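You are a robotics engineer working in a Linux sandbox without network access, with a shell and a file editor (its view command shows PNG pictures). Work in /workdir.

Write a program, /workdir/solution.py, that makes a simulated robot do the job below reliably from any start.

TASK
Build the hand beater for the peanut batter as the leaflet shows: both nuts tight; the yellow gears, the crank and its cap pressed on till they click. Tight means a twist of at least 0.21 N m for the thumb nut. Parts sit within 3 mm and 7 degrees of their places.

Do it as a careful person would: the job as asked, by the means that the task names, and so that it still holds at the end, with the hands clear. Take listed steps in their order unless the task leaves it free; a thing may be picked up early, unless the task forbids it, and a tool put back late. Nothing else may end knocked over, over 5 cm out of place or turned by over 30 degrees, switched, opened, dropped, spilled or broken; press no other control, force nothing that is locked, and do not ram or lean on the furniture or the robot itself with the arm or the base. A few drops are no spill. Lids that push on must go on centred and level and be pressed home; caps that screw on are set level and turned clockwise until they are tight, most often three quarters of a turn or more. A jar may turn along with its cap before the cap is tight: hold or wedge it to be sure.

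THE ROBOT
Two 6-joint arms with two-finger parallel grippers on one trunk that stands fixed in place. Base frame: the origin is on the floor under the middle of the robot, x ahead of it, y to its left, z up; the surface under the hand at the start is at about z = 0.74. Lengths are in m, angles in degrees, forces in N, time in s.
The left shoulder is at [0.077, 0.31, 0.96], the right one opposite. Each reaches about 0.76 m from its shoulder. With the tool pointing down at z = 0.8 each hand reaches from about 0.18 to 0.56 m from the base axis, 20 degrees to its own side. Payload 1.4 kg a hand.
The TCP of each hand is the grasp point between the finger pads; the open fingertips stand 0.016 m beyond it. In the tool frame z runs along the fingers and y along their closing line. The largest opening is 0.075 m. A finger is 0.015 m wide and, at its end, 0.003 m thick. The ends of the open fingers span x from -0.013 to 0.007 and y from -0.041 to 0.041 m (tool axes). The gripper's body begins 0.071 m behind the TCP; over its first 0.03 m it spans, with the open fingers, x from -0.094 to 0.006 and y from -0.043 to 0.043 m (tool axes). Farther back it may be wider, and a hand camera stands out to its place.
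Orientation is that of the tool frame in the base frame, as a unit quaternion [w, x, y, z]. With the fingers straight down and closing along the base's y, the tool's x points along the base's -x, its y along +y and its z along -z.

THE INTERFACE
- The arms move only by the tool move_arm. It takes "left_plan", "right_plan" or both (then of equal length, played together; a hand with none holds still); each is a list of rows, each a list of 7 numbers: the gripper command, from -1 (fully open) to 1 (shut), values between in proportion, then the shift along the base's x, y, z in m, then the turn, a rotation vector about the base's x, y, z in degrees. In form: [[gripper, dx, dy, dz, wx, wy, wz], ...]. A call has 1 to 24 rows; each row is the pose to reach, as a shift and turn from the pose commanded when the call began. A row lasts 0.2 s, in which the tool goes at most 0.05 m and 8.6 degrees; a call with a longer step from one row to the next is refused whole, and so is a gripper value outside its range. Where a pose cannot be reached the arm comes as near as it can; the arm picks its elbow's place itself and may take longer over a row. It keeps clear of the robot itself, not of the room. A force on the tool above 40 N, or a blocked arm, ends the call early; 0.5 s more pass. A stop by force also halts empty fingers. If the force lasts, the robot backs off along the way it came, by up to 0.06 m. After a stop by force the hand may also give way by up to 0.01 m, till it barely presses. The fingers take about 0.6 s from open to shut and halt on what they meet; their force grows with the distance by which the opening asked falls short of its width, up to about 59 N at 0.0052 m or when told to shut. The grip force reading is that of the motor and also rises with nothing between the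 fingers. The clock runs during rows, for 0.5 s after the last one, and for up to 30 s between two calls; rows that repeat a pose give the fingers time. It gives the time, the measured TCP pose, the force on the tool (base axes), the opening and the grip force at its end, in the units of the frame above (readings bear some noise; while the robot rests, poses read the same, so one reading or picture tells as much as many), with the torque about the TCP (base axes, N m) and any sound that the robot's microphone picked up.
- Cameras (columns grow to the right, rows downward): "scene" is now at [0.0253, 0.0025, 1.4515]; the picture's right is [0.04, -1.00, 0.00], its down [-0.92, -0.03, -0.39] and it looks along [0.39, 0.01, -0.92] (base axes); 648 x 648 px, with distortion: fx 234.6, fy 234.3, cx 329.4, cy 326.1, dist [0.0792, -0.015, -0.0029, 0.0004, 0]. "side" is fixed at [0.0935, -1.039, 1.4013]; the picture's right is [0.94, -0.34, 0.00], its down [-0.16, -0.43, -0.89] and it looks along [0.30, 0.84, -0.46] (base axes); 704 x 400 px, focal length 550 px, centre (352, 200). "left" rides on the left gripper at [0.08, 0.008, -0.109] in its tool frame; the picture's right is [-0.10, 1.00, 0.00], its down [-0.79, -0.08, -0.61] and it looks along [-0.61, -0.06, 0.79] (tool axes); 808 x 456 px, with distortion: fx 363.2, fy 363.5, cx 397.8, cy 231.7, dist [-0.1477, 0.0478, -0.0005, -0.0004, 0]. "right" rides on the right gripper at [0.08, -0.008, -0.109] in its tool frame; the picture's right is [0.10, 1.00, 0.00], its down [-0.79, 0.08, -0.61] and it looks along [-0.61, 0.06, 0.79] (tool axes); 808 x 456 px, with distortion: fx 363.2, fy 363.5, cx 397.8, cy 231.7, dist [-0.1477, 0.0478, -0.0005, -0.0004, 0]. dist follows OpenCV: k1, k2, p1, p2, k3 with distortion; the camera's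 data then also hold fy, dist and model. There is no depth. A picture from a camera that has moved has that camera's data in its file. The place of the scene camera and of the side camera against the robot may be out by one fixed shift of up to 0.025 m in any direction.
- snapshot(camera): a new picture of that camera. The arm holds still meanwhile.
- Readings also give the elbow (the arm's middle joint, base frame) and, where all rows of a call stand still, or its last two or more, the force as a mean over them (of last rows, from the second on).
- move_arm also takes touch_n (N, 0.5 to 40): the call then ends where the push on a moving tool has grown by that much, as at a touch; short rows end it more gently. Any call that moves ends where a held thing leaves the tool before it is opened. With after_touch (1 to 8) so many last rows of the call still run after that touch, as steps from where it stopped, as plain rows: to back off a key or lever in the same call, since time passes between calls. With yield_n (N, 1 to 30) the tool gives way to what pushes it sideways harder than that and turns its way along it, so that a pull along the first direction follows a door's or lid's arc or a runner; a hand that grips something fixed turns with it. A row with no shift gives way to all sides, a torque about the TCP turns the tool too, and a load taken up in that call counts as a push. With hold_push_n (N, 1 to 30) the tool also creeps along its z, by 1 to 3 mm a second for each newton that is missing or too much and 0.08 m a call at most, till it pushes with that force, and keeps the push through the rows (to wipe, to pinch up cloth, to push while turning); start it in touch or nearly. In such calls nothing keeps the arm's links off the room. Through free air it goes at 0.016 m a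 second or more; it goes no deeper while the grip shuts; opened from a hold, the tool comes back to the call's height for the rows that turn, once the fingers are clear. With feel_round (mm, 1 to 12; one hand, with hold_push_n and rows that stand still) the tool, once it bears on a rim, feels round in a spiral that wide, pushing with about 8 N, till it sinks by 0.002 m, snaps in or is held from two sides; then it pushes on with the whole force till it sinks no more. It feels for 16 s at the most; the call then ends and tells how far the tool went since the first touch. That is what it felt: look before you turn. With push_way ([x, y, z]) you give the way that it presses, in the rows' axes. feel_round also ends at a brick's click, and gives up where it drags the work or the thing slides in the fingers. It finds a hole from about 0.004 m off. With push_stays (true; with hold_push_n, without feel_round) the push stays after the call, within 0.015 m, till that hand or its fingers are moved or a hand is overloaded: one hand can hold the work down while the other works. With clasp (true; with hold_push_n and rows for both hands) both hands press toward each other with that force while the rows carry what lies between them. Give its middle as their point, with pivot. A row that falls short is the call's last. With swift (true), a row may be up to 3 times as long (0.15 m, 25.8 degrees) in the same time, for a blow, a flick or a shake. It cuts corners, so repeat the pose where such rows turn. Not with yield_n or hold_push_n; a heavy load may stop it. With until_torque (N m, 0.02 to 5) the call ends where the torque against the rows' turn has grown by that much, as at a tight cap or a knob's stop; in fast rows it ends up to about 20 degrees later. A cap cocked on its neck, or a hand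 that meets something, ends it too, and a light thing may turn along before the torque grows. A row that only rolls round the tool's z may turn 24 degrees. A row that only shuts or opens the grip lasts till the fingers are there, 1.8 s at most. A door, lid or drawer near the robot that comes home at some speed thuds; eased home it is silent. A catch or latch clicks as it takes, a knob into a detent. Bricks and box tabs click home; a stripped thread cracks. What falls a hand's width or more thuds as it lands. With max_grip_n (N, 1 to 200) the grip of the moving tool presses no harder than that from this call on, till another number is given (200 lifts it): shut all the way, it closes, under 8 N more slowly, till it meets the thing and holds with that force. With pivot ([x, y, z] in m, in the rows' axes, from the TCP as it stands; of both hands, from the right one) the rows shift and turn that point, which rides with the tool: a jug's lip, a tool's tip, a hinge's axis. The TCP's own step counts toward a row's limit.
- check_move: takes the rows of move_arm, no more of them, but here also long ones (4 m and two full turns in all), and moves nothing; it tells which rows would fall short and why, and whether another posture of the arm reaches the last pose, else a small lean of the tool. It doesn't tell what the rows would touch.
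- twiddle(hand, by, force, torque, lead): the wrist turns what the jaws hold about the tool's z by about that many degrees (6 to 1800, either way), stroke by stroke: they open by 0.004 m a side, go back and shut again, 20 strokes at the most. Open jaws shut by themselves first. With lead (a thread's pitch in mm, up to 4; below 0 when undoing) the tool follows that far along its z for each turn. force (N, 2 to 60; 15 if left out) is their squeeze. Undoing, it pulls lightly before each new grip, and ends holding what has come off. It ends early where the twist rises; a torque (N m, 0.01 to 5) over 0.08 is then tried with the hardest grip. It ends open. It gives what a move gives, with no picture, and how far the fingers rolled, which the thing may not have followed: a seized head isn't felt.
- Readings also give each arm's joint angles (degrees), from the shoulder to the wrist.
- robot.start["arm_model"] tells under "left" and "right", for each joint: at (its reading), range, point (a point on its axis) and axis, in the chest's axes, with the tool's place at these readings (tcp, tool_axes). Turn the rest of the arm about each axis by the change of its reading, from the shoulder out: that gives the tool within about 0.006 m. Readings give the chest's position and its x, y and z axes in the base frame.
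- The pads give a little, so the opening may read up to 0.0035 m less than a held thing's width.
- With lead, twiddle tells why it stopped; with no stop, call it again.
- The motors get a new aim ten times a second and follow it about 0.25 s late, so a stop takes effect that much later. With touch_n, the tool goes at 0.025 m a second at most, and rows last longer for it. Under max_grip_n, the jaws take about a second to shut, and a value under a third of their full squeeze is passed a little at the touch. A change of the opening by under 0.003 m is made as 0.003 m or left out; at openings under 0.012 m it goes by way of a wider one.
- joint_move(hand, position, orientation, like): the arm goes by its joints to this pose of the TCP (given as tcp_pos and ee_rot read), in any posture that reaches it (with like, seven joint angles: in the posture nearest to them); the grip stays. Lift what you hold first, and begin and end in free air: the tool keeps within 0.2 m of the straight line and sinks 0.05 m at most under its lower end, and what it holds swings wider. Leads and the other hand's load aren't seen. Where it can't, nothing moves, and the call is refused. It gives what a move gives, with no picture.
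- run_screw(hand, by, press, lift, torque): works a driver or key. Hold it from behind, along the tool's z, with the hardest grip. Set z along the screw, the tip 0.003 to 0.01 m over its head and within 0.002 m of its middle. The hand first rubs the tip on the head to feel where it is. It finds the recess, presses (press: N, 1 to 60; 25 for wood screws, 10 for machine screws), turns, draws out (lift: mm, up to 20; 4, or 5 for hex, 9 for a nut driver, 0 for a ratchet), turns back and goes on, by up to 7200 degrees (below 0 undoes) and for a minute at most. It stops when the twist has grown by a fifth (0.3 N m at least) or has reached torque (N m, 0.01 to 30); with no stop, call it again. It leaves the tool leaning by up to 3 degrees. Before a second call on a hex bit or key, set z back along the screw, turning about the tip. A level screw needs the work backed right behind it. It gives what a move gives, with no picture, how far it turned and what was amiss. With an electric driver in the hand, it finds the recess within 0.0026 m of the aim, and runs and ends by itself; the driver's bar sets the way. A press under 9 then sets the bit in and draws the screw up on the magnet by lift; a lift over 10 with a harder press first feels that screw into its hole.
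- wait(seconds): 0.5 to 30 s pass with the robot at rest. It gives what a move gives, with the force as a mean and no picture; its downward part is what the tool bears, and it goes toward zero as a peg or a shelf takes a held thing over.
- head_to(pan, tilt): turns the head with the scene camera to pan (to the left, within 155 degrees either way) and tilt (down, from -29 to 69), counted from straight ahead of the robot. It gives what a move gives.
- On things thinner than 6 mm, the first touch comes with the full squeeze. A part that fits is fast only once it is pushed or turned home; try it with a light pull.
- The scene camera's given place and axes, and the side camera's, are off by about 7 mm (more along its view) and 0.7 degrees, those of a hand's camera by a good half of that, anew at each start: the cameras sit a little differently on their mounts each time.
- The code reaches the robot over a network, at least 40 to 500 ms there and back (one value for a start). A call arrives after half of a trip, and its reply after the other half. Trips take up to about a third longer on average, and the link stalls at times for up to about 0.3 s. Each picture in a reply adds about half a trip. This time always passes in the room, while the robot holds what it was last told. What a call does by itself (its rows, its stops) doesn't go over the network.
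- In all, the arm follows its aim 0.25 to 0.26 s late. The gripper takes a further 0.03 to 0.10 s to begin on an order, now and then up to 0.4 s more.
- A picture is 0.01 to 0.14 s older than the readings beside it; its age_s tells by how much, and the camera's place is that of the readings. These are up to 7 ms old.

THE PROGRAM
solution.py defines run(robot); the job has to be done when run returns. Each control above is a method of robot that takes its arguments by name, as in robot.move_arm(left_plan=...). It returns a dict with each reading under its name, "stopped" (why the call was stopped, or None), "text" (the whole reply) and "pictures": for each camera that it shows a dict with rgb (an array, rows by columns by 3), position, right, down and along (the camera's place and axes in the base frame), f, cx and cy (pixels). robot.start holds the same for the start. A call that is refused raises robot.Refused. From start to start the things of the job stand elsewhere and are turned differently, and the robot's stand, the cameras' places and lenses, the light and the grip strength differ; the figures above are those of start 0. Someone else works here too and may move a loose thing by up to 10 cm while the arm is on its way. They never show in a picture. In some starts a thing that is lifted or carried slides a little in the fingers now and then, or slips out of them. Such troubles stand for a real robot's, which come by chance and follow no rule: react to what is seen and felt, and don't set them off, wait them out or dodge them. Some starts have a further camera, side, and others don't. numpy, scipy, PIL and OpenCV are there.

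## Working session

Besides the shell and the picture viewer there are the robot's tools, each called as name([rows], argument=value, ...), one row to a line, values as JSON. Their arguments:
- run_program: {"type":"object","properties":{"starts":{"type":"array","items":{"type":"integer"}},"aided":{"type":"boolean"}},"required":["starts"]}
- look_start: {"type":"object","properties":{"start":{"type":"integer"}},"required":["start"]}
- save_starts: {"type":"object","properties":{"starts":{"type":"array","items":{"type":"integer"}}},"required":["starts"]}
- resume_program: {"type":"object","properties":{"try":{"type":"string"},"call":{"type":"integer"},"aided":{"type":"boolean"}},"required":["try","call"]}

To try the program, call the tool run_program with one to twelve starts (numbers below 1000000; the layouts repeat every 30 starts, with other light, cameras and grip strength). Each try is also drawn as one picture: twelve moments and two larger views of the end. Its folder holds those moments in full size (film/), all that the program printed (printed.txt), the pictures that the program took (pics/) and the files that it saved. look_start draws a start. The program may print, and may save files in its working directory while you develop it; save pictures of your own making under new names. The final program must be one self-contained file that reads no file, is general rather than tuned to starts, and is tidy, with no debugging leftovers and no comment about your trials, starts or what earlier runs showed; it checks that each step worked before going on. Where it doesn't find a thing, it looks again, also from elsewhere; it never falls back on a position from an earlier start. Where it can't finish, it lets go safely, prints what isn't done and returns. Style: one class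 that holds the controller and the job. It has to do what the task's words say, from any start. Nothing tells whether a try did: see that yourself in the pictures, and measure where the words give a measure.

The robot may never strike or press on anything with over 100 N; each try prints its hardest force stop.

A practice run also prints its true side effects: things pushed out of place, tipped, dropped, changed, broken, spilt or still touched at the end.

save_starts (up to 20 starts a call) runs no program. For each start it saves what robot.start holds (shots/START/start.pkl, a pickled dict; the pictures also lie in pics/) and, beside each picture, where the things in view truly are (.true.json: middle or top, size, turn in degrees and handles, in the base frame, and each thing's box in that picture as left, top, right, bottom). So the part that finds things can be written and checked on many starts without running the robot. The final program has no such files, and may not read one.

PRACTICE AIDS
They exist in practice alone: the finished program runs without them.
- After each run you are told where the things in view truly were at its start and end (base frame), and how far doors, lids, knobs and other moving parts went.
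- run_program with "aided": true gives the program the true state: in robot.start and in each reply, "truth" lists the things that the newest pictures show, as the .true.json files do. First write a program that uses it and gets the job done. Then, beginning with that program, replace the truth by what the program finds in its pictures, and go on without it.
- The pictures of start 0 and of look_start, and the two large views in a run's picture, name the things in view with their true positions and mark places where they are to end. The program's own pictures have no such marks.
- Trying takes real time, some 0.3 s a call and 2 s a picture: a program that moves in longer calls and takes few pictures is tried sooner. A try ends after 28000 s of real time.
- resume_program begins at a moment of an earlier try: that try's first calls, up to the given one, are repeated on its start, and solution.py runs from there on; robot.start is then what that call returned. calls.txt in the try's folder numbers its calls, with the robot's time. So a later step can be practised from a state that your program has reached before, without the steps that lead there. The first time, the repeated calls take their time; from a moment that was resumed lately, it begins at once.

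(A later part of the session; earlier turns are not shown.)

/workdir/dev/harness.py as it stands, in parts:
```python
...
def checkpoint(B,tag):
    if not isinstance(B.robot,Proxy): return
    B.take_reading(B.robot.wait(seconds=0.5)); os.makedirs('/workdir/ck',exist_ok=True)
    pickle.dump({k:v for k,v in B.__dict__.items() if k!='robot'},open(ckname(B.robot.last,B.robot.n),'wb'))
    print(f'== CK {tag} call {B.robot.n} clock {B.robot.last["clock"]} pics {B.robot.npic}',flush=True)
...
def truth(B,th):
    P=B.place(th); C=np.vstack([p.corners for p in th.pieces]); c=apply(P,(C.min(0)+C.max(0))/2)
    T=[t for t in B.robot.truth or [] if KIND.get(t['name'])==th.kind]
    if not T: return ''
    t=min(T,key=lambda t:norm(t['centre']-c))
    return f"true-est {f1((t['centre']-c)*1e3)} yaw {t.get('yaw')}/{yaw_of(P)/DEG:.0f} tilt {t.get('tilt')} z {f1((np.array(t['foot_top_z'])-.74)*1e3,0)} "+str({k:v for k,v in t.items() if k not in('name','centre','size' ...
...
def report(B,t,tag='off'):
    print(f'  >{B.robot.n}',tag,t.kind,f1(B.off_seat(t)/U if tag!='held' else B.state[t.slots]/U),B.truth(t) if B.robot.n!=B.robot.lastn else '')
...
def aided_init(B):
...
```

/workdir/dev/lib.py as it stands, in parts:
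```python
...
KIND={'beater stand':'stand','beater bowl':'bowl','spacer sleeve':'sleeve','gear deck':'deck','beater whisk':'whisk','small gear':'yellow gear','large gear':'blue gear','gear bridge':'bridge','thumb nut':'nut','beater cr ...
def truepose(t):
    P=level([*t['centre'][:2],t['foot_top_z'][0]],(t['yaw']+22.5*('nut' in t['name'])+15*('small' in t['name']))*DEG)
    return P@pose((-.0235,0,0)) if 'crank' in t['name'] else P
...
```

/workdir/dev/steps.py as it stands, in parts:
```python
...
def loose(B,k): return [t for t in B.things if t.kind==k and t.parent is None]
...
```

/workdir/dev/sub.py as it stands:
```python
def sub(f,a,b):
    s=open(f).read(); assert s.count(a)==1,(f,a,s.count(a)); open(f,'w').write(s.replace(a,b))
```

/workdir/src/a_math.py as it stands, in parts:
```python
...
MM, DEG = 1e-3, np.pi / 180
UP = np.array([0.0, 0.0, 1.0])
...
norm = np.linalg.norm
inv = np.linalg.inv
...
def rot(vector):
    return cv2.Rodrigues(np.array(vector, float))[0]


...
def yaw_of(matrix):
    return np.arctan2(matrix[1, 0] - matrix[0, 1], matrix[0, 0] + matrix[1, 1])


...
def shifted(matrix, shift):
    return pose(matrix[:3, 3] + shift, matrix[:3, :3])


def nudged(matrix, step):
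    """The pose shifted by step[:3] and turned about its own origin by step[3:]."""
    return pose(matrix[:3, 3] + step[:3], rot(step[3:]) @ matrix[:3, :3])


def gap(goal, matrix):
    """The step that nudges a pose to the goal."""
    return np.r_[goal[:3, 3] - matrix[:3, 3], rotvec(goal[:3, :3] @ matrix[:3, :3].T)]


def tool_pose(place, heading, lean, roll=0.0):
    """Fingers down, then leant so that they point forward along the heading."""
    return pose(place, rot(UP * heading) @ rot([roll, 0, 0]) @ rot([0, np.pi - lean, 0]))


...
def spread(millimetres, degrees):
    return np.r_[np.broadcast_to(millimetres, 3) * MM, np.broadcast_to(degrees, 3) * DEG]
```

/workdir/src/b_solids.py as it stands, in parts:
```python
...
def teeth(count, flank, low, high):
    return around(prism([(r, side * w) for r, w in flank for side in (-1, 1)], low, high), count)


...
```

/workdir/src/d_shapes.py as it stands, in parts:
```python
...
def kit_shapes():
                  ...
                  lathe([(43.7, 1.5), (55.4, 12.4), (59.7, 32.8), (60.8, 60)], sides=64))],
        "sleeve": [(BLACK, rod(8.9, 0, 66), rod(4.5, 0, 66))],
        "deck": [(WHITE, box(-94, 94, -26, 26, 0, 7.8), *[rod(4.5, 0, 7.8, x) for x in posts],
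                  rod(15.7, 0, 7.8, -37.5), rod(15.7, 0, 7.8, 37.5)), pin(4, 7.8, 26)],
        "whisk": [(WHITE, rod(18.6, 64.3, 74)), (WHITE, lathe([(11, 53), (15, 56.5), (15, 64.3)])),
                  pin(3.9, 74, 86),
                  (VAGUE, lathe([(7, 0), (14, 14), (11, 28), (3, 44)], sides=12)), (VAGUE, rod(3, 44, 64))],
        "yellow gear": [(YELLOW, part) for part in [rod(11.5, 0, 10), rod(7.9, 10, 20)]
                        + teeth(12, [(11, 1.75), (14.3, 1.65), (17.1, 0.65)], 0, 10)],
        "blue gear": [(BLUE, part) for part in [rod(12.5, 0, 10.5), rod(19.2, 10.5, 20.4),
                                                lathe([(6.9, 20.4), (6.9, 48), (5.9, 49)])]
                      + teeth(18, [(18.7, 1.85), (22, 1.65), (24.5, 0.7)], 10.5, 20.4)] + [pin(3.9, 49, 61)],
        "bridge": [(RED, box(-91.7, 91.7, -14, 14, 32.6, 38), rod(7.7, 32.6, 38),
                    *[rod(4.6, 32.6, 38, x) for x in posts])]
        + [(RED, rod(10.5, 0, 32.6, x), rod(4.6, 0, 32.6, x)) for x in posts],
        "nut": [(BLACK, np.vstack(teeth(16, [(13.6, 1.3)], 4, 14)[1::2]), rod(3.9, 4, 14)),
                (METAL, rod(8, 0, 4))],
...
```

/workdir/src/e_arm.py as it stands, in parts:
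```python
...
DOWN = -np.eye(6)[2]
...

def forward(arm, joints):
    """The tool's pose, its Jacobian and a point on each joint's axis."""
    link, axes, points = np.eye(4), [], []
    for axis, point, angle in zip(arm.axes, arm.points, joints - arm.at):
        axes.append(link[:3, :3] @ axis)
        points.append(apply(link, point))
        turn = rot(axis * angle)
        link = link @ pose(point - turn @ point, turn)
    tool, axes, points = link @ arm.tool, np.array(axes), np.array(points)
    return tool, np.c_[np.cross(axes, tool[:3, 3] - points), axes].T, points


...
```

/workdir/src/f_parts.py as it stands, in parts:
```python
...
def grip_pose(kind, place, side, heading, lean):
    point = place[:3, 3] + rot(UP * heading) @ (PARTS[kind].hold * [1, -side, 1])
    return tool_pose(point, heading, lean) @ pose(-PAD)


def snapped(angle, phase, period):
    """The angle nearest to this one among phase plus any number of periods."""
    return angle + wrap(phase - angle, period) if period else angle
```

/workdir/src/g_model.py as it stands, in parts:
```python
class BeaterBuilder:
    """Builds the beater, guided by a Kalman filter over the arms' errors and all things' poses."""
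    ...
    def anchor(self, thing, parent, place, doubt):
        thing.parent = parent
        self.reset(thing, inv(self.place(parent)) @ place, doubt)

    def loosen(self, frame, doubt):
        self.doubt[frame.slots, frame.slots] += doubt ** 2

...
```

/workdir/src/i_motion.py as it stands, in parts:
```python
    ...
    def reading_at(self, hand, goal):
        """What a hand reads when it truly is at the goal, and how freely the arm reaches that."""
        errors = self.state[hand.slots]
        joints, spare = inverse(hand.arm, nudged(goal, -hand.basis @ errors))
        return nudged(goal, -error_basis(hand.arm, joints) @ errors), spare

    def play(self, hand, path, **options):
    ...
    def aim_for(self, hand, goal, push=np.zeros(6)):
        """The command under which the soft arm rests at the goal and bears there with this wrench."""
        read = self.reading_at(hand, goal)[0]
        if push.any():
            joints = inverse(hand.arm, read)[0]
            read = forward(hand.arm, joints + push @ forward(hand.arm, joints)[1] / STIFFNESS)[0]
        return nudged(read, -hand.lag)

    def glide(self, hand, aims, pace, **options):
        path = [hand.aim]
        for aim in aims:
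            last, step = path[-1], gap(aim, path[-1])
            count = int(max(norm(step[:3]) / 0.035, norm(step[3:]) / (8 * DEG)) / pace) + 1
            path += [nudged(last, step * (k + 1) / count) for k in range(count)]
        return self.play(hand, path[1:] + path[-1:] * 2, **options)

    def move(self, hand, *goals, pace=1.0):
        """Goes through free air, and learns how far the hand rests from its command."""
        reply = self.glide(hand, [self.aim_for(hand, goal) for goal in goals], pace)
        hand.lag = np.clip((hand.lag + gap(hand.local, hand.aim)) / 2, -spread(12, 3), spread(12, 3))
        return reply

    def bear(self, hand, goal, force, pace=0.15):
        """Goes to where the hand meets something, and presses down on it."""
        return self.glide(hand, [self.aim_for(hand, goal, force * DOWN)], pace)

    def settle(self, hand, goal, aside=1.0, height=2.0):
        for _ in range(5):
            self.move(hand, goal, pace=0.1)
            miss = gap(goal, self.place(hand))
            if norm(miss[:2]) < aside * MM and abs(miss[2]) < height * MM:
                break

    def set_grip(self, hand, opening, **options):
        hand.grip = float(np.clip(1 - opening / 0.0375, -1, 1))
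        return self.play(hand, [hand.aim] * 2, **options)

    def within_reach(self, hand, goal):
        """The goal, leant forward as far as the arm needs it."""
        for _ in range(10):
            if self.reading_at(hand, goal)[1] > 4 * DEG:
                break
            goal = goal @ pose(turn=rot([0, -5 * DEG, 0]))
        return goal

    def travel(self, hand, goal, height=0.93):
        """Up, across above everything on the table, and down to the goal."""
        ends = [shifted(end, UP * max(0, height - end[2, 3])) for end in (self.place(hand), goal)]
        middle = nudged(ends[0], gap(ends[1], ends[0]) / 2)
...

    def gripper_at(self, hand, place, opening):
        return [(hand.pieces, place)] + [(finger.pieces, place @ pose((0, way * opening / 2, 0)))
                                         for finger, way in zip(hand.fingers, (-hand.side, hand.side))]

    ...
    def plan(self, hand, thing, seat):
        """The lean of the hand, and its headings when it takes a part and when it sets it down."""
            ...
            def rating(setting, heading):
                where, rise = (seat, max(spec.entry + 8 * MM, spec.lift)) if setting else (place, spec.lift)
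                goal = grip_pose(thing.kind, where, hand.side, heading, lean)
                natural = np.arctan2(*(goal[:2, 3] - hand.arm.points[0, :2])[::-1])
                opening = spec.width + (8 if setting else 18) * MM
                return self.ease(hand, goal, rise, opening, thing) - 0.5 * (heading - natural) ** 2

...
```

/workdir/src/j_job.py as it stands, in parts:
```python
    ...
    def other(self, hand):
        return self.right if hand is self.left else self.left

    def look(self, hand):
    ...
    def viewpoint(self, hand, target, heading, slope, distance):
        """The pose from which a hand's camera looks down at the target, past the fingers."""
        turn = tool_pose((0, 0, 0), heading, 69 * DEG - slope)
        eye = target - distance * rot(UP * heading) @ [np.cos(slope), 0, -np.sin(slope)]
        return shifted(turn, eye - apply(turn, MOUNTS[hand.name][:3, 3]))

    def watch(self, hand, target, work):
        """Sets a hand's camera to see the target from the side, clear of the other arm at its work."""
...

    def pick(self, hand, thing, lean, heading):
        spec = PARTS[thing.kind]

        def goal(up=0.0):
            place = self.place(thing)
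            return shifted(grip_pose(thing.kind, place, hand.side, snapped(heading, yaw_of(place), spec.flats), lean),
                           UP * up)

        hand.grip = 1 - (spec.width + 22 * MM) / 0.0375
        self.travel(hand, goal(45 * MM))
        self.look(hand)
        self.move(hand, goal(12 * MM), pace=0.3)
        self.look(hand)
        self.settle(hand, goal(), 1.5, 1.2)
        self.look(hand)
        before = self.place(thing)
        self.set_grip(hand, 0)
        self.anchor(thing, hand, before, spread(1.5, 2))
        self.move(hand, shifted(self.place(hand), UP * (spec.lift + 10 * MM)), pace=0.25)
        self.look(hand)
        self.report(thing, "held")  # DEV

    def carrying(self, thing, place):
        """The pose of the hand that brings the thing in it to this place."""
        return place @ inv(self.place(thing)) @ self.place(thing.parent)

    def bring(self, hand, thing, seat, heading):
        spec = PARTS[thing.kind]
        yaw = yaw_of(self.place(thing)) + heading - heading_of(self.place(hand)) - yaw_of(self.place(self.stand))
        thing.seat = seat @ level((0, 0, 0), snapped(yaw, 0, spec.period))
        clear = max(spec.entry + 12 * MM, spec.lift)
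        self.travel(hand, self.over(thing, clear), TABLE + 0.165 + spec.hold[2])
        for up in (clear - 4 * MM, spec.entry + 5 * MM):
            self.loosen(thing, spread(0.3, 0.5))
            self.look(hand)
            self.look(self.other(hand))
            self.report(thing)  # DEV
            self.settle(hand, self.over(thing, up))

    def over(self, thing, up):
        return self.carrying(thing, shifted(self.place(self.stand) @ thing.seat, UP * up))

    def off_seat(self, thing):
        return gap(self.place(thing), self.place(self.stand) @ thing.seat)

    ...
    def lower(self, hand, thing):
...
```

```bash
cd /workdir; sed -i "s/+15\*('small' in t\['name'\])//" dev/lib.py; python3 - <<'E'
import sys; sys.path.insert(0,'dev')
from sub import sub
sub('src/d_shapes.py','teeth(12, [(11, 1.75), (14.3, 1.65), (17.1, 0.65)], 0, 10)]','teeth(24, [(11, 1.75), (14.3, 1.65), (17.1, 0.65)], 0, 10)[1::2]]')
s=open('src/i_motion.py').read()
a=s.index('    def glide('); b=s.index('    def gripper_at(')
s=s[:a]+'''    def glide(self, hand, aims, pace, **options):
        path = between([hand.aim] + aims, 0.035 * pace, 8 * DEG * pace)
        return self.play(hand, path + path[-1:], swift=pace > 1, **options)

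    def move(self, hand, *goals, pace=1.0):
        """Goes through free air, and learns how far the hand rests from its command."""
        goals = between([self.place(hand), *goals], 0.06, 20 * DEG)
        reply = self.glide(hand, [self.aim_for(hand, self.within_reach(hand, goal)) for goal in goals], pace)
        hand.lag = np.clip(0.6 * hand.lag + 0.4 * gap(hand.local, hand.aim), -spread(14, 3), spread(14, 3))
        return reply

    def bear(self, hand, goal, force, pace=0.15):
        """Goes to where the hand meets something, and presses down on it."""
        return self.glide(hand, [self.aim_for(hand, goal, force * DOWN)], pace)

    def settle(self, hand, goal, aside=1.3, height=4.0):
        for _ in range(6):
            self.move(hand, goal, pace=0.15)
            miss = gap(goal, self.place(hand))
            if norm(miss[:2]) < aside * MM and abs(miss[2]) < height * MM:
                break

    def set_grip(self, hand, opening, force=200):
        hand.grip = float(np.clip(1 - opening / 0.0375, -1, 1))
        return self.play(hand, [hand.aim] * 2, max_grip_n=force)

    def within_reach(self, hand, goal):
        """The goal, leant away from the shoulder as far as the arm needs it."""
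        axis = rot(UP * bearing(hand, goal)) @ [0, -1, 0]
        for angle in np.radians(np.arange(0, 45, 2)):
            leant = nudged(goal, np.r_[0, 0, 0, axis * angle])
            if self.reading_at(hand, leant)[1] > 3 * DEG:
                return leant
        return goal

    def travel(self, hand, goal, height=0.93):
        """Up, across above everything on the table, and down to the goal."""
        ends = [shifted(end, UP * max(0, height - end[2, 3])) for end in (self.place(hand), goal)]
        return self.move(hand, *ends, goal)

'''+s[b:]
s=s.replace('''                natural = np.arctan2(*(goal[:2, 3] - hand.arm.points[0, :2])[::-1])
''','').replace('(heading - natural) ** 2','(heading - bearing(hand, goal)) ** 2')
open('src/i_motion.py','w').write(s)
sub('src/a_math.py','''def tool_pose(''','''def between(poses, shift, turn):
    """The way from the first pose through the others, in steps no longer than these."""
    path = []
    for last, goal in zip(poses, poses[1:]):
        step = gap(goal, last)
        count = int(max(norm(step[:3]) / shift, norm(step[3:]) / turn)) + 1
        path += [nudged(last, step * (k + 1) / count) for k in range(count)]
    return path


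def tool_pose(''')
sub('src/e_arm.py','''def forward(''','''def bearing(hand, place):
    """The heading from a hand's shoulder to a place."""
    return np.arctan2(*(place[:2, 3] - hand.arm.points[0, :2])[::-1])


def forward(''')
s=open('src/j_job.py').read()
a=s.index('    def pick('); b=s.index('    def carrying(')
s=s[:a]+'''    def pick(self, hand, thing, lean, heading):
        spec = PARTS[thing.kind]

        def goal(up=0.0):
            place = shifted(self.place(thing), UP * up)
            return grip_pose(thing.kind, place, hand.side, snapped(heading, yaw_of(place), spec.flats), lean)

        hand.grip = 1 - (spec.width + 22 * MM) / 0.0375
        self.travel(hand, goal(45 * MM))
        self.confirm(hand, thing)
        self.move(hand, goal(14 * MM), pace=0.3)
        self.confirm(hand, thing)
        self.settle(hand, goal(), 1.5, 1.5)
        self.confirm(hand, thing)
        miss = gap(inv(goal()) @ self.place(hand), np.eye(4)) * [1, 0, 1, 0, 1, 0]
        held = inv(goal() @ nudged(np.eye(4), miss)) @ self.place(thing)
        self.set_grip(hand, 0)
        self.anchor(thing, hand, self.place(hand) @ held, spread(1.5, 2))
        self.move(hand, shifted(self.place(hand), UP * (spec.lift + 10 * MM)), pace=0.25)
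        self.check_hold(thing)
        self.look(hand)
        self.report(thing, "held")  # DEV

    def check_hold(self, thing):
        width = PARTS[thing.kind].width
        if not max(width - 4.5 * MM, 1 * MM) < thing.parent.opening < width + 4 * MM:
            raise RuntimeError(f"the {thing.kind} is not in the fingers")

'''+s[b:]
s+='''
    def press(self, hand, thing):
        for force in (9, 14, 19, 24, 28, 32):
            heard = self.bear(hand, self.over(thing, 0), force, 0.3).get("heard") or ""
            self.report(thing, force)  # DEV
            if "snap" in heard or "click" in heard:
                break
        self.bear(hand, self.over(thing, 0), 1, 0.5)
        return bool(heard)

    def release(self, hand, thing):
        place = self.place(thing)
        self.bear(hand, self.place(hand), 0)
        self.set_grip(hand, PARTS[thing.kind].width + 10 * MM)
        self.anchor(thing, self.stand, place, spread(1, [1, 1, 4]))
        self.move(hand, shifted(self.place(hand), UP * 0.04), pace=0.3)
        self.look(hand)
        self.look(self.other(hand))
        self.report(thing, "free")  # DEV

    def screw(self, nut):
        seat = self.place(self.stand) @ nut.seat
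        hand = self.left if seat[1, 3] > 0.02 else self.right
        self.park(self.other(hand))

        def around(heading, up=0.0):
            place = shifted(self.place(self.stand) @ nut.seat, UP * (up + 2 * MM))
            return grip_pose("nut", place, hand.side, heading, 30 * DEG)

        sweep = [heading for heading in bearing(hand, seat) + np.radians(np.arange(67.5, -68, -22.5))
                 if self.reading_at(hand, around(heading, 8 * MM))[1] > 8 * DEG]
        sweep = sweep[:len(sweep) - 1 + len(sweep) % 2]
        print("   sweep", hand.name, np.degrees(sweep))  # DEV
        hand.grip = 1 - 40 * MM / 0.0375
        self.travel(hand, around(sweep[len(sweep) // 2], 0.03), 0.9)
        self.look(hand)
        self.move(hand, around(sweep[len(sweep) // 2]), pace=0.2)
        self.move(hand, around(sweep[0]))
        self.look(hand)
        grips = iter((8, 12, 16, 20) + (26, 34, 44, 60) * (hand is self.right))
        force = 8
        for stroke in range(40):
            self.set_grip(hand, 0, force)
            reply = self.glide(hand, [self.aim_for(hand, around(heading)) for heading in sweep[1:]], 1.5)
            twist = reply[hand.name + "_ft_torque"][2]
            print(f"  >{self.robot.n} stroke", stroke, force, reply[hand.name + "_finger_force"], twist, round(gap(hand.local, hand.aim)[5] / DEG, 1))  # DEV
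            self.set_grip(hand, 40 * MM)
            self.move(hand, around(sweep[0]), pace=1.5)
            if stroke % 3 == 0 or self.off_seat(nut)[2] < 2 * MM:
                self.loosen(nut, spread([0.2, 0.2, 1.5], [0.3, 0.3, 10]))
                self.loosen(self.stand, spread([1, 1, 0], [0, 0, 1]))
                self.look(hand)
                self.report(nut)  # DEV
            if twist > 0.22 or self.off_seat(nut)[2] < 0.3 * MM or force > 8:
                print("  > stand", self.truth(self.stand))  # DEV
                force = next(grips, None)
                if not force:
                    return

    def park(self, hand):
        hand.grip = -1.0
        self.travel(hand, self.viewpoint(hand, [0.48, hand.side * 0.24, TABLE], -hand.side * 20 * DEG, 52 * DEG, 0.38))

    def mount(self, kind, seat):
        spec = PARTS[kind]
        hand, thing = self.find_part(kind)
        place = self.place(self.stand) @ seat
        lean, taking, setting = self.plan(hand, thing, place)
        self.pick(hand, thing, lean, taking)
        place = shifted(place, UP * spec.entry)
        self.watch(self.other(hand), place[:3, 3], grip_pose(kind, place, hand.side, setting, lean))
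        self.bring(hand, thing, seat, setting)
        if not self.lower(hand, thing):
            raise RuntimeError(f"the {kind} does not go on")
        if spec.clicks and not self.press(hand, thing):
            print("NO CLICK")
        self.release(hand, thing)
        if kind == "nut":
            self.screw(thing)
        if self.off_seat(thing)[2] > 3 * MM:
            raise ValueError("not seated")
'''
s=s.replace('''            self.loosen(thing, spread(0.3, 0.5))
''','''            self.check_hold(thing)
            self.loosen(thing, spread([1, 0.2, 1], [0.5, 2, 0.5]))
''')
open('src/j_job.py','w').write(s)
E
cat > dev/exp.py <<'E'
from steps import *
def nearest(B,th):
    T=[truepose(t) for t in B.robot.truth if KIND.get(t['name'])==th.kind]
    return min(T,key=lambda P:norm(gap(P,B.place(th))[:3]),default=None)
def confirm(B,h,th):
    B.loosen(th,spread([2,2,0],[0,0,3])); B.look(h); P=nearest(B,th)
    print(f'  >{B.robot.n} confirm {th.seen:.2f}',B.truth(th))
    if P is None: B.robot.snapshot(camera='scene'); P=nearest(B,th)
    if P is not None and norm(gap(P,B.place(th))[:3])>6*MM:
        B.anchor(th,None,P,spread([2,2,.1],[.05,.05,2])); raise RuntimeError('moved')
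def find_part(B,k):
    th=loose(B,k)[0]; return (B.left if B.place(th)[1,3]>0.04 else B.right),th
BeaterBuilder.confirm=confirm; BeaterBuilder.find_part=find_part
def main(B):
    aided_init(B)
    for k,sp in PARTS.items():
        for seat in sp.seats:
            for n in range(3):
                try: B.mount(k,seat); break
                except RuntimeError as e:
                    print('SETBACK',e); B.robot.snapshot(camera='scene')
                    if 'moved' not in str(e): return
            B.checkpoint('done '+k)
    for h in B.hands: B.park(h)
    print('ALL DONE')
E
sed -i 's/pickle.dump({k:v for k,v in B.__dict__.items() if k!=.robot.},open(ckname/if os.path.exists("\/workdir\/ck\/on"): &/' dev/harness.py; touch ck/on; df -h /workdir | tail -1; python3 dev/t6.py 0
```

```text
/dev/vda        252G  3.2G   79G   4% /
0 [0.51 0.02] -82.0
   plan bowl left 1.99 [ 25.  -0. -45.]
   plan sleeve left 1.59 [ 35.   -15.01 -60.  ]
   plan sleeve left 1.61 [ 25.   -15.01 -75.  ]
   plan deck right 1.97 [25.   15.01 24.01]
   plan whisk left 2.0 [ 25.  -0. -30.]
   plan whisk left 1.96 [ 25.   -15.01 -15.  ]
   plan yellow gear right 1.75 [25.   15.01 54.01]
   plan yellow gear right 1.76 [25.   15.01 24.01]
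   plan blue gear right 2.0 [25.   15.01 24.01]
   plan bridge right -0.13 [40.   88.98 97.98]
   plan nut right 0.71 [ 30.   -23.49  45.  ]
   plan nut right 0.92 [ 25.   -23.49  30.  ]
   plan crank right 1.39 [25.   15.01 24.01]
   plan cap right 0.76 [ 25.   -15.01  30.  ]
11.97794485092163
```

run_program(starts=[1,2,6,9,12,17,23,26], aided=true)

```text
start 1: the program ran to its end; ended at 1215 s after 615 calls; force stops 0; side effects: none; picture: runs/017_start1/film.png
truly, at the start (base frame, m): beater stand middle [0.474, 0.078, 0.808], turned -85.0 degrees; beater bowl middle [0.371, 0.372, 0.778], turned -88.0 degrees; gear deck middle [0.555, -0.19, 0.771], turned -90.0 degrees; spacer sleeve middle [0.469, 0.27, 0.781], turned -88.0 degrees; beater whisk middle [0.557, 0.338, 0.795], turned -88.0 degrees; spacer sleeve middle [0.409, 0.268, 0.781], turned -88.0 degrees; beater whisk middle [0.559, 0.273, 0.795], turned -88.0 degrees; large gear middle [0.412, -0.125, 0.778], turned -90.0 degrees; gear bridge middle [0.48, -0.19, 0.767], turned -90.0 degrees; small gear middle [0.337, -0.115, 0.758], turned -90.0 degrees; thumb nut middle [0.337, -0.255, 0.755], turned -90.0 degrees; small gear middle [0.337, -0.185, 0.758], turned -90.0 degrees; thumb nut middle [0.337, -0.315, 0.755], turned -90.0 degrees; beater crank middle [0.412, -0.233, 0.767], turned -90.0 degrees; hub cap middle [0.412, -0.315, 0.755], turned -90.0 degrees; gear tray middle [0.447, -0.21, 0.749], turned -90.0 degrees
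truly, at the end (base frame, m): beater stand middle [0.472, 0.077, 0.808], turned -86.0 degrees; beater bowl middle [0.47, 0.078, 0.782], turned -118.0 degrees; gear deck middle [0.472, 0.076, 0.831], turned -86.0 degrees; spacer sleeve middle [0.477, -0.003, 0.785], turned -163.0 degrees; beater whisk middle [0.474, 0.039, 0.805], turned -96.0 degrees; spacer sleeve middle [0.467, 0.156, 0.785], turned -164.0 degrees; beater whisk middle [0.47, 0.114, 0.805], turned -119.0 degrees; large gear middle [0.472, 0.076, 0.857], turned -69.0 degrees; gear bridge middle [0.472, 0.076, 0.845], turned -86.0 degrees; small gear middle [0.47, 0.114, 0.846], turned -86.0 degrees; thumb nut middle [0.467, 0.157, 0.871], turned -77.0 degrees; small gear middle [0.474, 0.039, 0.846], turned -85.0 degrees; thumb nut middle [0.478, -0.003, 0.871], turned -108.0 degrees; beater crank middle [0.473, 0.052, 0.894], turned -86.0 degrees; hub cap middle [0.472, 0.075, 0.9], turned -44.0 degrees; gear tray middle [0.447, -0.21, 0.749], turned -90.0 degrees
real 2018 cpu 85 calls 615 pics 173

start 2: the program ran to its end; ended at 1137 s after 627 calls; force stops 0; side effects: none; picture: runs/017_start2/film.png
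truly, at the start (base frame, m): beater stand middle [0.488, 0.082, 0.808], turned -95.0 degrees; beater bowl middle [0.418, 0.376, 0.778], turned -88.0 degrees; gear deck middle [0.607, -0.192, 0.771], turned -90.0 degrees; spacer sleeve middle [0.515, 0.274, 0.781], turned -88.0 degrees; beater whisk middle [0.604, 0.341, 0.795], turned -88.0 degrees; spacer sleeve middle [0.455, 0.272, 0.781], turned -88.0 degrees; beater whisk middle [0.605, 0.276, 0.795], turned -88.0 degrees; large gear middle [0.464, -0.126, 0.778], turned -90.0 degrees; gear bridge middle [0.532, -0.192, 0.767], turned -90.0 degrees; small gear middle [0.389, -0.116, 0.758], turned -90.0 degrees; thumb nut middle [0.388, -0.256, 0.755], turned -90.0 degrees; small gear middle [0.389, -0.186, 0.758], turned -90.0 degrees; thumb nut middle [0.388, -0.316, 0.755], turned -90.0 degrees; beater crank middle [0.463, -0.235, 0.767], turned -90.0 degrees; hub cap middle [0.463, -0.316, 0.755], turned -90.0 degrees; whisk tray middle [0.493, 0.373, 0.778], turned -88.0 degrees
truly, at the end (base frame, m): beater stand middle [0.487, 0.081, 0.808], turned -95.0 degrees; beater bowl middle [0.485, 0.082, 0.782], turned -132.0 degrees; gear deck middle [0.487, 0.081, 0.831], turned -95.0 degrees; spacer sleeve middle [0.48, 0.001, 0.785], turned -165.0 degrees; beater whisk middle [0.483, 0.044, 0.805], turned -121.0 degrees; spacer sleeve middle [0.494, 0.161, 0.785], turned -104.0 degrees; beater whisk middle [0.49, 0.119, 0.805], turned -117.0 degrees; large gear middle [0.487, 0.081, 0.857], turned -75.0 degrees; gear bridge middle [0.487, 0.08, 0.845], turned -95.0 degrees; small gear middle [0.49, 0.119, 0.846], turned -65.0 degrees; thumb nut middle [0.494, 0.161, 0.871], turned -35.0 degrees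; small gear middle [0.483, 0.044, 0.846], turned -65.0 degrees; thumb nut middle [0.48, 0.001, 0.871], turned -107.0 degrees; beater crank middle [0.485, 0.057, 0.894], turned -95.0 degrees; hub cap middle [0.487, 0.08, 0.9], turned -45.0 degrees; gear tray middle [0.499, -0.212, 0.749], turned -90.0 degrees
real 1970 cpu 95 calls 627 pics 175

start 6: the program ran to its end; ended at 1244 s after 621 calls; force stops 0; side effects: none; picture: runs/017_start6/film.png
truly, at the start (base frame, m): beater stand middle [0.46, 0.094, 0.808], turned -84.0 degrees; beater bowl middle [0.372, 0.365, 0.778], turned -90.0 degrees; gear deck middle [0.555, -0.19, 0.771], turned -90.0 degrees; spacer sleeve middle [0.467, 0.26, 0.781], turned -90.0 degrees; beater whisk middle [0.557, 0.325, 0.795], turned -90.0 degrees; spacer sleeve middle [0.407, 0.26, 0.781], turned -90.0 degrees; beater whisk middle [0.557, 0.26, 0.795], turned -90.0 degrees; large gear middle [0.412, -0.125, 0.778], turned -90.0 degrees; gear bridge middle [0.48, -0.19, 0.767], turned -90.0 degrees; small gear middle [0.337, -0.115, 0.758], turned -90.0 degrees; thumb nut middle [0.337, -0.255, 0.755], turned -90.0 degrees; small gear middle [0.337, -0.185, 0.758], turned -90.0 degrees; thumb nut middle [0.337, -0.315, 0.755], turned -90.0 degrees; beater crank middle [0.412, -0.233, 0.767], turned -90.0 degrees; hub cap middle [0.412, -0.315, 0.755], turned -90.0 degrees; gear tray middle [0.447, -0.21, 0.749], turned -90.0 degrees
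truly, at the end (base frame, m): beater stand middle [0.459, 0.094, 0.808], turned -84.0 degrees; beater bowl middle [0.458, 0.096, 0.782], turned -120.0 degrees; gear deck middle [0.459, 0.093, 0.831], turned -84.0 degrees; spacer sleeve middle [0.467, 0.015, 0.785], turned -151.0 degrees; beater whisk middle [0.462, 0.055, 0.805], turned -120.0 degrees; spacer sleeve middle [0.451, 0.174, 0.785], turned -165.0 degrees; beater whisk middle [0.455, 0.13, 0.805], turned -123.0 degrees; large gear middle [0.459, 0.093, 0.857], turned -84.0 degrees; gear bridge middle [0.459, 0.093, 0.845], turned -85.0 degrees; small gear middle [0.455, 0.13, 0.846], turned -84.0 degrees; thumb nut middle [0.451, 0.174, 0.871], turned -93.0 degrees; small gear middle [0.462, 0.055, 0.846], turned -85.0 degrees; thumb nut middle [0.467, 0.014, 0.871], turned -124.0 degrees; beater crank middle [0.463, 0.069, 0.894], turned -82.0 degrees; hub cap middle [0.459, 0.092, 0.901], turned -44.0 degrees; gear tray middle [0.447, -0.21, 0.749], turned -90.0 degrees
real 2031 cpu 87 calls 621 pics 173

start 9: the program ran to its end; ended at 337 s after 221 calls; force stops 0; side effects: beat pinion1 is still touched; picture: runs/017_start9/film.png
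truly, at the start (base frame, m): beater stand middle [0.504, 0.038, 0.808], turned -81.0 degrees; beater bowl middle [0.422, 0.315, 0.778], turned -90.0 degrees; gear deck middle [0.605, -0.24, 0.771], turned -90.0 degrees; spacer sleeve middle [0.517, 0.21, 0.781], turned -90.0 degrees; beater whisk middle [0.607, 0.275, 0.795], turned -90.0 degrees; spacer sleeve middle [0.457, 0.21, 0.781], turned -90.0 degrees; beater whisk middle [0.607, 0.21, 0.795], turned -90.0 degrees; large gear middle [0.462, -0.175, 0.778], turned -90.0 degrees; gear bridge middle [0.53, -0.24, 0.767], turned -90.0 degrees; small gear middle [0.387, -0.165, 0.758], turned -90.0 degrees; thumb nut middle [0.387, -0.305, 0.755], turned -90.0 degrees; small gear middle [0.387, -0.235, 0.758], turned -90.0 degrees; thumb nut middle [0.387, -0.365, 0.755], turned -90.0 degrees; beater crank middle [0.462, -0.283, 0.767], turned -90.0 degrees; hub cap middle [0.462, -0.365, 0.755], turned -90.0 degrees; whisk tray middle [0.497, 0.31, 0.778], turned -90.0 degrees
truly, at the end (base frame, m): beater stand middle [0.504, 0.038, 0.808], turned -81.0 degrees; beater bowl middle [0.503, 0.038, 0.782], turned -120.0 degrees; gear deck middle [0.504, 0.037, 0.831], turned -80.0 degrees; spacer sleeve middle [0.517, -0.041, 0.785], turned -133.0 degrees; beater whisk middle [0.519, 0.005, 0.812], turned -45.0 degrees; spacer sleeve middle [0.49, 0.117, 0.785], turned -147.0 degrees; beater whisk middle [0.498, 0.074, 0.805], turned -89.0 degrees; large gear middle [0.462, -0.175, 0.778], turned -90.0 degrees; gear bridge middle [0.53, -0.24, 0.767], turned -90.0 degrees; small gear middle [0.498, 0.074, 0.846], turned -79.0 degrees; thumb nut middle [0.387, -0.305, 0.755], turned -90.0 degrees; small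 gear middle [0.385, -0.235, 0.782], turned -90.0 degrees; thumb nut middle [0.387, -0.365, 0.755], turned -90.0 degrees; beater crank middle [0.462, -0.283, 0.767], turned -90.0 degrees; hub cap middle [0.462, -0.365, 0.755], turned -90.0 degrees; gear tray middle [0.497, -0.26, 0.749], turned -90.0 degrees
real 446 cpu 40 calls 221 pics 77

start 12: the program ran to its end; ended at 321 s after 214 calls; force stops 0; side effects: none; picture: runs/017_start12/film.png
truly, at the start (base frame, m): beater stand middle [0.491, 0.046, 0.808], turned -94.0 degrees; beater bowl middle [0.415, 0.321, 0.778], turned -85.0 degrees; gear deck middle [0.605, -0.24, 0.771], turned -90.0 degrees; spacer sleeve middle [0.518, 0.224, 0.781], turned -85.0 degrees; beater whisk middle [0.603, 0.296, 0.795], turned -85.0 degrees; spacer sleeve middle [0.458, 0.219, 0.781], turned -85.0 degrees; beater whisk middle [0.608, 0.231, 0.795], turned -85.0 degrees; large gear middle [0.462, -0.175, 0.778], turned -90.0 degrees; gear bridge middle [0.53, -0.24, 0.767], turned -90.0 degrees; small gear middle [0.387, -0.165, 0.758], turned -90.0 degrees; thumb nut middle [0.387, -0.305, 0.755], turned -90.0 degrees; small gear middle [0.387, -0.235, 0.758], turned -90.0 degrees; thumb nut middle [0.387, -0.365, 0.755], turned -90.0 degrees; beater crank middle [0.462, -0.283, 0.767], turned -90.0 degrees; hub cap middle [0.462, -0.365, 0.755], turned -90.0 degrees; gear tray middle [0.497, -0.26, 0.749], turned -90.0 degrees
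truly, at the end (base frame, m): beater stand middle [0.491, 0.046, 0.808], turned -94.0 degrees; beater bowl middle [0.49, 0.048, 0.782], turned -130.0 degrees; gear deck middle [0.492, 0.045, 0.831], turned -94.0 degrees; spacer sleeve middle [0.486, -0.034, 0.785], turned -147.0 degrees; beater whisk middle [0.478, 0.013, 0.813], turned -112.0 degrees; spacer sleeve middle [0.497, 0.126, 0.785], turned -160.0 degrees; beater whisk middle [0.501, 0.088, 0.815], turned -124.0 degrees; large gear middle [0.462, -0.175, 0.778], turned -90.0 degrees; gear bridge middle [0.53, -0.24, 0.767], turned -90.0 degrees; small gear middle [0.499, 0.086, 0.856], turned -64.0 degrees; thumb nut middle [0.387, -0.305, 0.755], turned -90.0 degrees; small gear middle [0.387, -0.235, 0.758], turned -90.0 degrees; thumb nut middle [0.387, -0.365, 0.755], turned -90.0 degrees; beater crank middle [0.462, -0.283, 0.767], turned -90.0 degrees; hub cap middle [0.462, -0.365, 0.755], turned -90.0 degrees; whisk tray middle [0.489, 0.323, 0.778], turned -85.0 degrees
Traceback (most recent call last):
  File "/workdir/dev/harness.py", line 64, in run
    try: exp.main(B)
         ~~~~~~~~^^^
  File "/workdir/dev/exp.py", line 19, in main
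    try: B.mount(k,seat); break
         ~~~~~~~^^^^^^^^
  File "/tmp/all_3609.py", line 961, in mount
    raise ValueError("not seated")
ValueError: not seated

real 428 cpu 36 calls 214 pics 73

start 17: the program ran to its end; ended at 444 s after 299 calls; force stops 1, the hardest at 40 N; side effects: none; picture: runs/017_start17/film.png
truly, at the start (base frame, m): beater stand middle [0.507, 0.073, 0.808], turned -75.0 degrees; beater bowl middle [0.413, 0.375, 0.778], turned -91.0 degrees; gear deck middle [0.605, -0.19, 0.771], turned -90.0 degrees; spacer sleeve middle [0.507, 0.269, 0.781], turned -91.0 degrees; beater whisk middle [0.597, 0.333, 0.795], turned -91.0 degrees; spacer sleeve middle [0.447, 0.269, 0.781], turned -91.0 degrees; beater whisk middle [0.597, 0.268, 0.795], turned -91.0 degrees; large gear middle [0.462, -0.125, 0.778], turned -90.0 degrees; gear bridge middle [0.53, -0.19, 0.767], turned -90.0 degrees; small gear middle [0.387, -0.115, 0.758], turned -90.0 degrees; thumb nut middle [0.387, -0.255, 0.755], turned -90.0 degrees; small gear middle [0.387, -0.185, 0.758], turned -90.0 degrees; thumb nut middle [0.387, -0.315, 0.755], turned -90.0 degrees; beater crank middle [0.462, -0.233, 0.767], turned -90.0 degrees; hub cap middle [0.462, -0.315, 0.755], turned -90.0 degrees; whisk tray middle [0.487, 0.369, 0.778], turned -91.0 degrees
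truly, at the end (base frame, m): beater stand middle [0.507, 0.073, 0.808], turned -75.0 degrees; beater bowl middle [0.505, 0.074, 0.782], turned -120.0 degrees; gear deck middle [0.507, 0.072, 0.831], turned -75.0 degrees; spacer sleeve middle [0.528, -0.004, 0.785], turned -150.0 degrees; beater whisk middle [0.516, 0.036, 0.805], turned -110.0 degrees; spacer sleeve middle [0.487, 0.15, 0.785], turned -164.0 degrees; beater whisk middle [0.497, 0.108, 0.805], turned -108.0 degrees; large gear middle [0.507, 0.072, 0.856], turned -75.0 degrees; gear bridge middle [0.503, 0.07, 0.887], turned -73.0 degrees; small gear middle [0.497, 0.108, 0.846], turned -76.0 degrees; thumb nut middle [0.387, -0.255, 0.755], turned -90.0 degrees; small gear middle [0.516, 0.036, 0.846], turned -76.0 degrees; thumb nut middle [0.387, -0.315, 0.755], turned -90.0 degrees; beater crank middle [0.462, -0.233, 0.767], turned -90.0 degrees; hub cap middle [0.462, -0.315, 0.755], turned -90.0 degrees; hand beater leaflet middle [0.812, 0.041, 0.873], turned -96.0 degrees
Traceback (most recent call last):
  File "/workdir/dev/harness.py", line 64, in run
    try: exp.main(B)
         ~~~~~~~~^^^
  File "/workdir/dev/exp.py", line 19, in main
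    try: B.mount(k,seat); break
         ~~~~~~~^^^^^^^^
  File "/tmp/all_3549.py", line 961, in mount
    raise ValueError("not seated")
ValueError: not seated

real 628 cpu 57 calls 299 pics 105

start 23: the program ran to its end; ended at 174 s after 114 calls; force stops 0; side effects: none; picture: runs/017_start23/film.png
truly, at the start (base frame, m): beater stand middle [0.498, 0.076, 0.808], turned -108.0 degrees; beater bowl middle [0.426, 0.379, 0.778], turned -91.0 degrees; gear deck middle [0.605, -0.19, 0.771], turned -90.0 degrees; spacer sleeve middle [0.519, 0.272, 0.781], turned -91.0 degrees; beater whisk middle [0.61, 0.336, 0.795], turned -91.0 degrees; spacer sleeve middle [0.459, 0.273, 0.781], turned -91.0 degrees; beater whisk middle [0.609, 0.271, 0.795], turned -91.0 degrees; large gear middle [0.462, -0.125, 0.778], turned -90.0 degrees; gear bridge middle [0.53, -0.19, 0.767], turned -90.0 degrees; small gear middle [0.387, -0.115, 0.758], turned -90.0 degrees; thumb nut middle [0.387, -0.255, 0.755], turned -90.0 degrees; small gear middle [0.387, -0.185, 0.758], turned -90.0 degrees; thumb nut middle [0.387, -0.315, 0.755], turned -90.0 degrees; beater crank middle [0.462, -0.233, 0.767], turned -90.0 degrees; hub cap middle [0.462, -0.315, 0.755], turned -90.0 degrees; whisk tray middle [0.501, 0.373, 0.778], turned -91.0 degrees
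truly, at the end (base frame, m): beater stand middle [0.498, 0.076, 0.808], turned -108.0 degrees; beater bowl middle [0.496, 0.077, 0.782], turned -135.0 degrees; gear deck middle [0.499, 0.077, 0.869], turned -108.0 degrees; spacer sleeve middle [0.473, 0.0, 0.785], turned -105.0 degrees; beater whisk middle [0.61, 0.336, 0.795], turned -91.0 degrees; spacer sleeve middle [0.522, 0.152, 0.785], turned -104.0 degrees; beater whisk middle [0.609, 0.271, 0.795], turned -91.0 degrees; large gear middle [0.462, -0.125, 0.778], turned -90.0 degrees; gear bridge middle [0.53, -0.19, 0.767], turned -90.0 degrees; small gear middle [0.387, -0.115, 0.758], turned -90.0 degrees; thumb nut middle [0.387, -0.255, 0.755], turned -90.0 degrees; small gear middle [0.387, -0.185, 0.758], turned -90.0 degrees; thumb nut middle [0.387, -0.315, 0.755], turned -90.0 degrees; beater crank middle [0.462, -0.233, 0.767], turned -90.0 degrees; hub cap middle [0.462, -0.315, 0.755], turned -90.0 degrees; whisk tray middle [0.5, 0.373, 0.778], turned -91.0 degrees
Traceback (most recent call last):
  File "/workdir/dev/harness.py", line 64, in run
    try: exp.main(B)
         ~~~~~~~~^^^
  File "/workdir/dev/exp.py", line 19, in main
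    try: B.mount(k,seat); break
         ~~~~~~~^^^^^^^^
  File "/tmp/all_3593.py", line 961, in mount
    raise ValueError("not seated")
ValueError: not seated

real 223 cpu 22 calls 114 pics 43

start 26: the program ran to its end; ended at 1326 s after 750 calls; force stops 0; side effects: none; picture: runs/017_start26/film.png
truly, at the start (base frame, m): beater stand middle [0.506, 0.073, 0.808], turned -69.0 degrees; beater bowl middle [0.413, 0.361, 0.778], turned -86.0 degrees; gear deck middle [0.605, -0.19, 0.771], turned -90.0 degrees; spacer sleeve middle [0.515, 0.264, 0.781], turned -86.0 degrees; beater whisk middle [0.6, 0.336, 0.795], turned -86.0 degrees; spacer sleeve middle [0.456, 0.259, 0.781], turned -86.0 degrees; beater whisk middle [0.605, 0.271, 0.795], turned -86.0 degrees; large gear middle [0.462, -0.125, 0.778], turned -90.0 degrees; gear bridge middle [0.53, -0.19, 0.767], turned -90.0 degrees; small gear middle [0.387, -0.115, 0.758], turned -90.0 degrees; thumb nut middle [0.387, -0.255, 0.755], turned -90.0 degrees; small gear middle [0.387, -0.185, 0.758], turned -90.0 degrees; thumb nut middle [0.387, -0.315, 0.755], turned -90.0 degrees; beater crank middle [0.462, -0.233, 0.767], turned -90.0 degrees; hub cap middle [0.462, -0.315, 0.755], turned -90.0 degrees; whisk tray middle [0.488, 0.362, 0.778], turned -86.0 degrees
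truly, at the end (base frame, m): beater stand middle [0.505, 0.072, 0.808], turned -69.0 degrees; beater bowl middle [0.504, 0.073, 0.782], turned -115.0 degrees; gear deck middle [0.506, 0.072, 0.831], turned -69.0 degrees; spacer sleeve middle [0.534, -0.002, 0.785], turned -131.0 degrees; beater whisk middle [0.52, 0.037, 0.805], turned -112.0 degrees; spacer sleeve middle [0.477, 0.147, 0.785], turned -146.0 degrees; beater whisk middle [0.493, 0.107, 0.805], turned -114.0 degrees; large gear middle [0.506, 0.071, 0.857], turned -69.0 degrees; gear bridge middle [0.385, 0.023, 0.759], turned -59.0 degrees; small gear middle [0.493, 0.107, 0.846], turned -69.0 degrees; thumb nut middle [0.477, 0.147, 0.871], turned -71.0 degrees; small gear middle [0.52, 0.037, 0.846], turned -64.0 degrees; thumb nut middle [0.534, -0.003, 0.872], turned -34.0 degrees; beater crank middle [0.512, 0.048, 0.894], turned -75.0 degrees; hub cap middle [0.506, 0.07, 0.901], turned -54.0 degrees; gear tray middle [0.499, -0.21, 0.749], turned -90.0 degrees
real 2062 cpu 99 calls 750 pics 176
```

```bash
cd /workdir; for d in runs/017*; do echo "## $d"; grep -E 'SETBACK|NO CLICK|ALL DONE|Error|heard|out of reach|stopped' $d/out.txt | sed 's/  */ /g; s/ d\[.*lag\[[^]]*\]//; s/hand out of reach, approached as far as the arm can//' | cut -c1-160 | head -14; grep CK $d/out.txt | tail -1; done
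```

```text
## runs/017_start1
 #197 r 5r {'swift': False} {'heard': 'snap'}
 #228 r 4r {'swift': False} {'heard': 'snap'}
 #542 r 13r {'swift': True} {'stopped': 'stopped in row 9 (right hand): the held thing left the tool; the commanded pose is now the measured one'}
 #575 r 4r {'swift': False} {'heard': 'snap'}
 #606 r 5r {'swift': False} {'heard': 'snap'}
ALL DONE
== CK done cap call 613 clock 1207.8 pics 173
## runs/017_start12
 #208 r 5r {'swift': False} {'heard': 'snap'}
 raise ValueError("not seated")
ValueError: not seated
== CK done whisk call 182 clock 272.5 pics 63
## runs/017_start17
 #202 r 5r {'swift': False} {'heard': 'snap'}
SETBACK moved
 #221 r 4r {'swift': False} {'stopped': 'stopped in row 2 (right hand): the force on the tool passed its limit at 40 N (the readings are from after the stop); t
 #237 r 4r {'swift': False} {'heard': 'snap', 'stops so far': '1, the hardest at 40 N'}
 #292 r 24r {'swift': False} {'right ': "row 10 (row 10: the arm can't take that pose from this posture; short by 0.003 m and 3.0 degrees)", 'stops so far': '1,
 #295 r 14r {'swift': False} {'right ': "row 10 (row 10: the arm can't take that pose from this posture; short by 0.006 m and 1.0 degrees)", 'stops so far': '1,
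 raise ValueError("not seated")
ValueError: not seated
== CK done blue gear call 270 clock 396.4 pics 95
## runs/017_start2
 #200 r 5r {'swift': False} {'heard': 'snap'}
 #231 r 4r {'swift': False} {'heard': 'snap'}
 #536 r 13r {'swift': True} {'stopped': 'stopped in row 12 (right hand): the held thing left the tool; the commanded pose is now the measured one'}
 #561 r 13r {'swift': True} {'stopped': 'stopped in row 9 (right hand): the held thing left the tool; the commanded pose is now the measured one'}
 #589 r 5r {'swift': False} {'heard': 'snap'}
 #618 r 5r {'swift': False} {'heard': 'snap'}
ALL DONE
== CK done cap call 625 clock 1130.4 pics 175
## runs/017_start23
 raise ValueError("not seated")
ValueError: not seated
== CK done sleeve call 88 clock 131.8 pics 33
## runs/017_start26
 #204 r 5r {'swift': False} {'heard': 'snap'}
 #233 r 5r {'swift': False} {'heard': 'snap'}
 #297 r 24r {'swift': False} {'right ': "row 5 (row 5: the arm can't take that pose from this posture; short by 0.003 m and 2.0 degrees)"}
 #301 r 2r {'max_grip_n': 200} {'right ': "row 1 (row 1: the arm can't take that pose from this posture; short by 0.0 m and 3.0 degrees)"}
 #697 r 5r {'swift': False} {'heard': 'snap'}
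 #741 r 5r {'swift': False} {'heard': 'snap'}
ALL DONE
== CK done cap call 748 clock 1319.5 pics 176
## runs/017_start6
 #203 r 5r {'swift': False} {'heard': 'snap'}
 #232 r 4r {'swift': False} {'heard': 'snap'}
 #411 l 13r {'swift': True} {'stopped': 'stopped in row 12 (left hand): the held thing left the tool; the commanded pose is now the measured one'}
 #555 r 13r {'swift': True} {'stopped': 'stopped in row 8 (right hand): the held thing left the tool; the commanded pose is now the measured one'}
 #582 r 5r {'swift': False} {'heard': 'snap'}
 #612 r 5r {'swift': False} {'heard': 'snap'}
ALL DONE
== CK done cap call 619 clock 1236.7 pics 173
## runs/017_start9
 #200 r 5r {'swift': False} {'heard': 'snap'}
SETBACK the yellow gear is not in the fingers
SETBACK the yellow gear is not in the fingers
```

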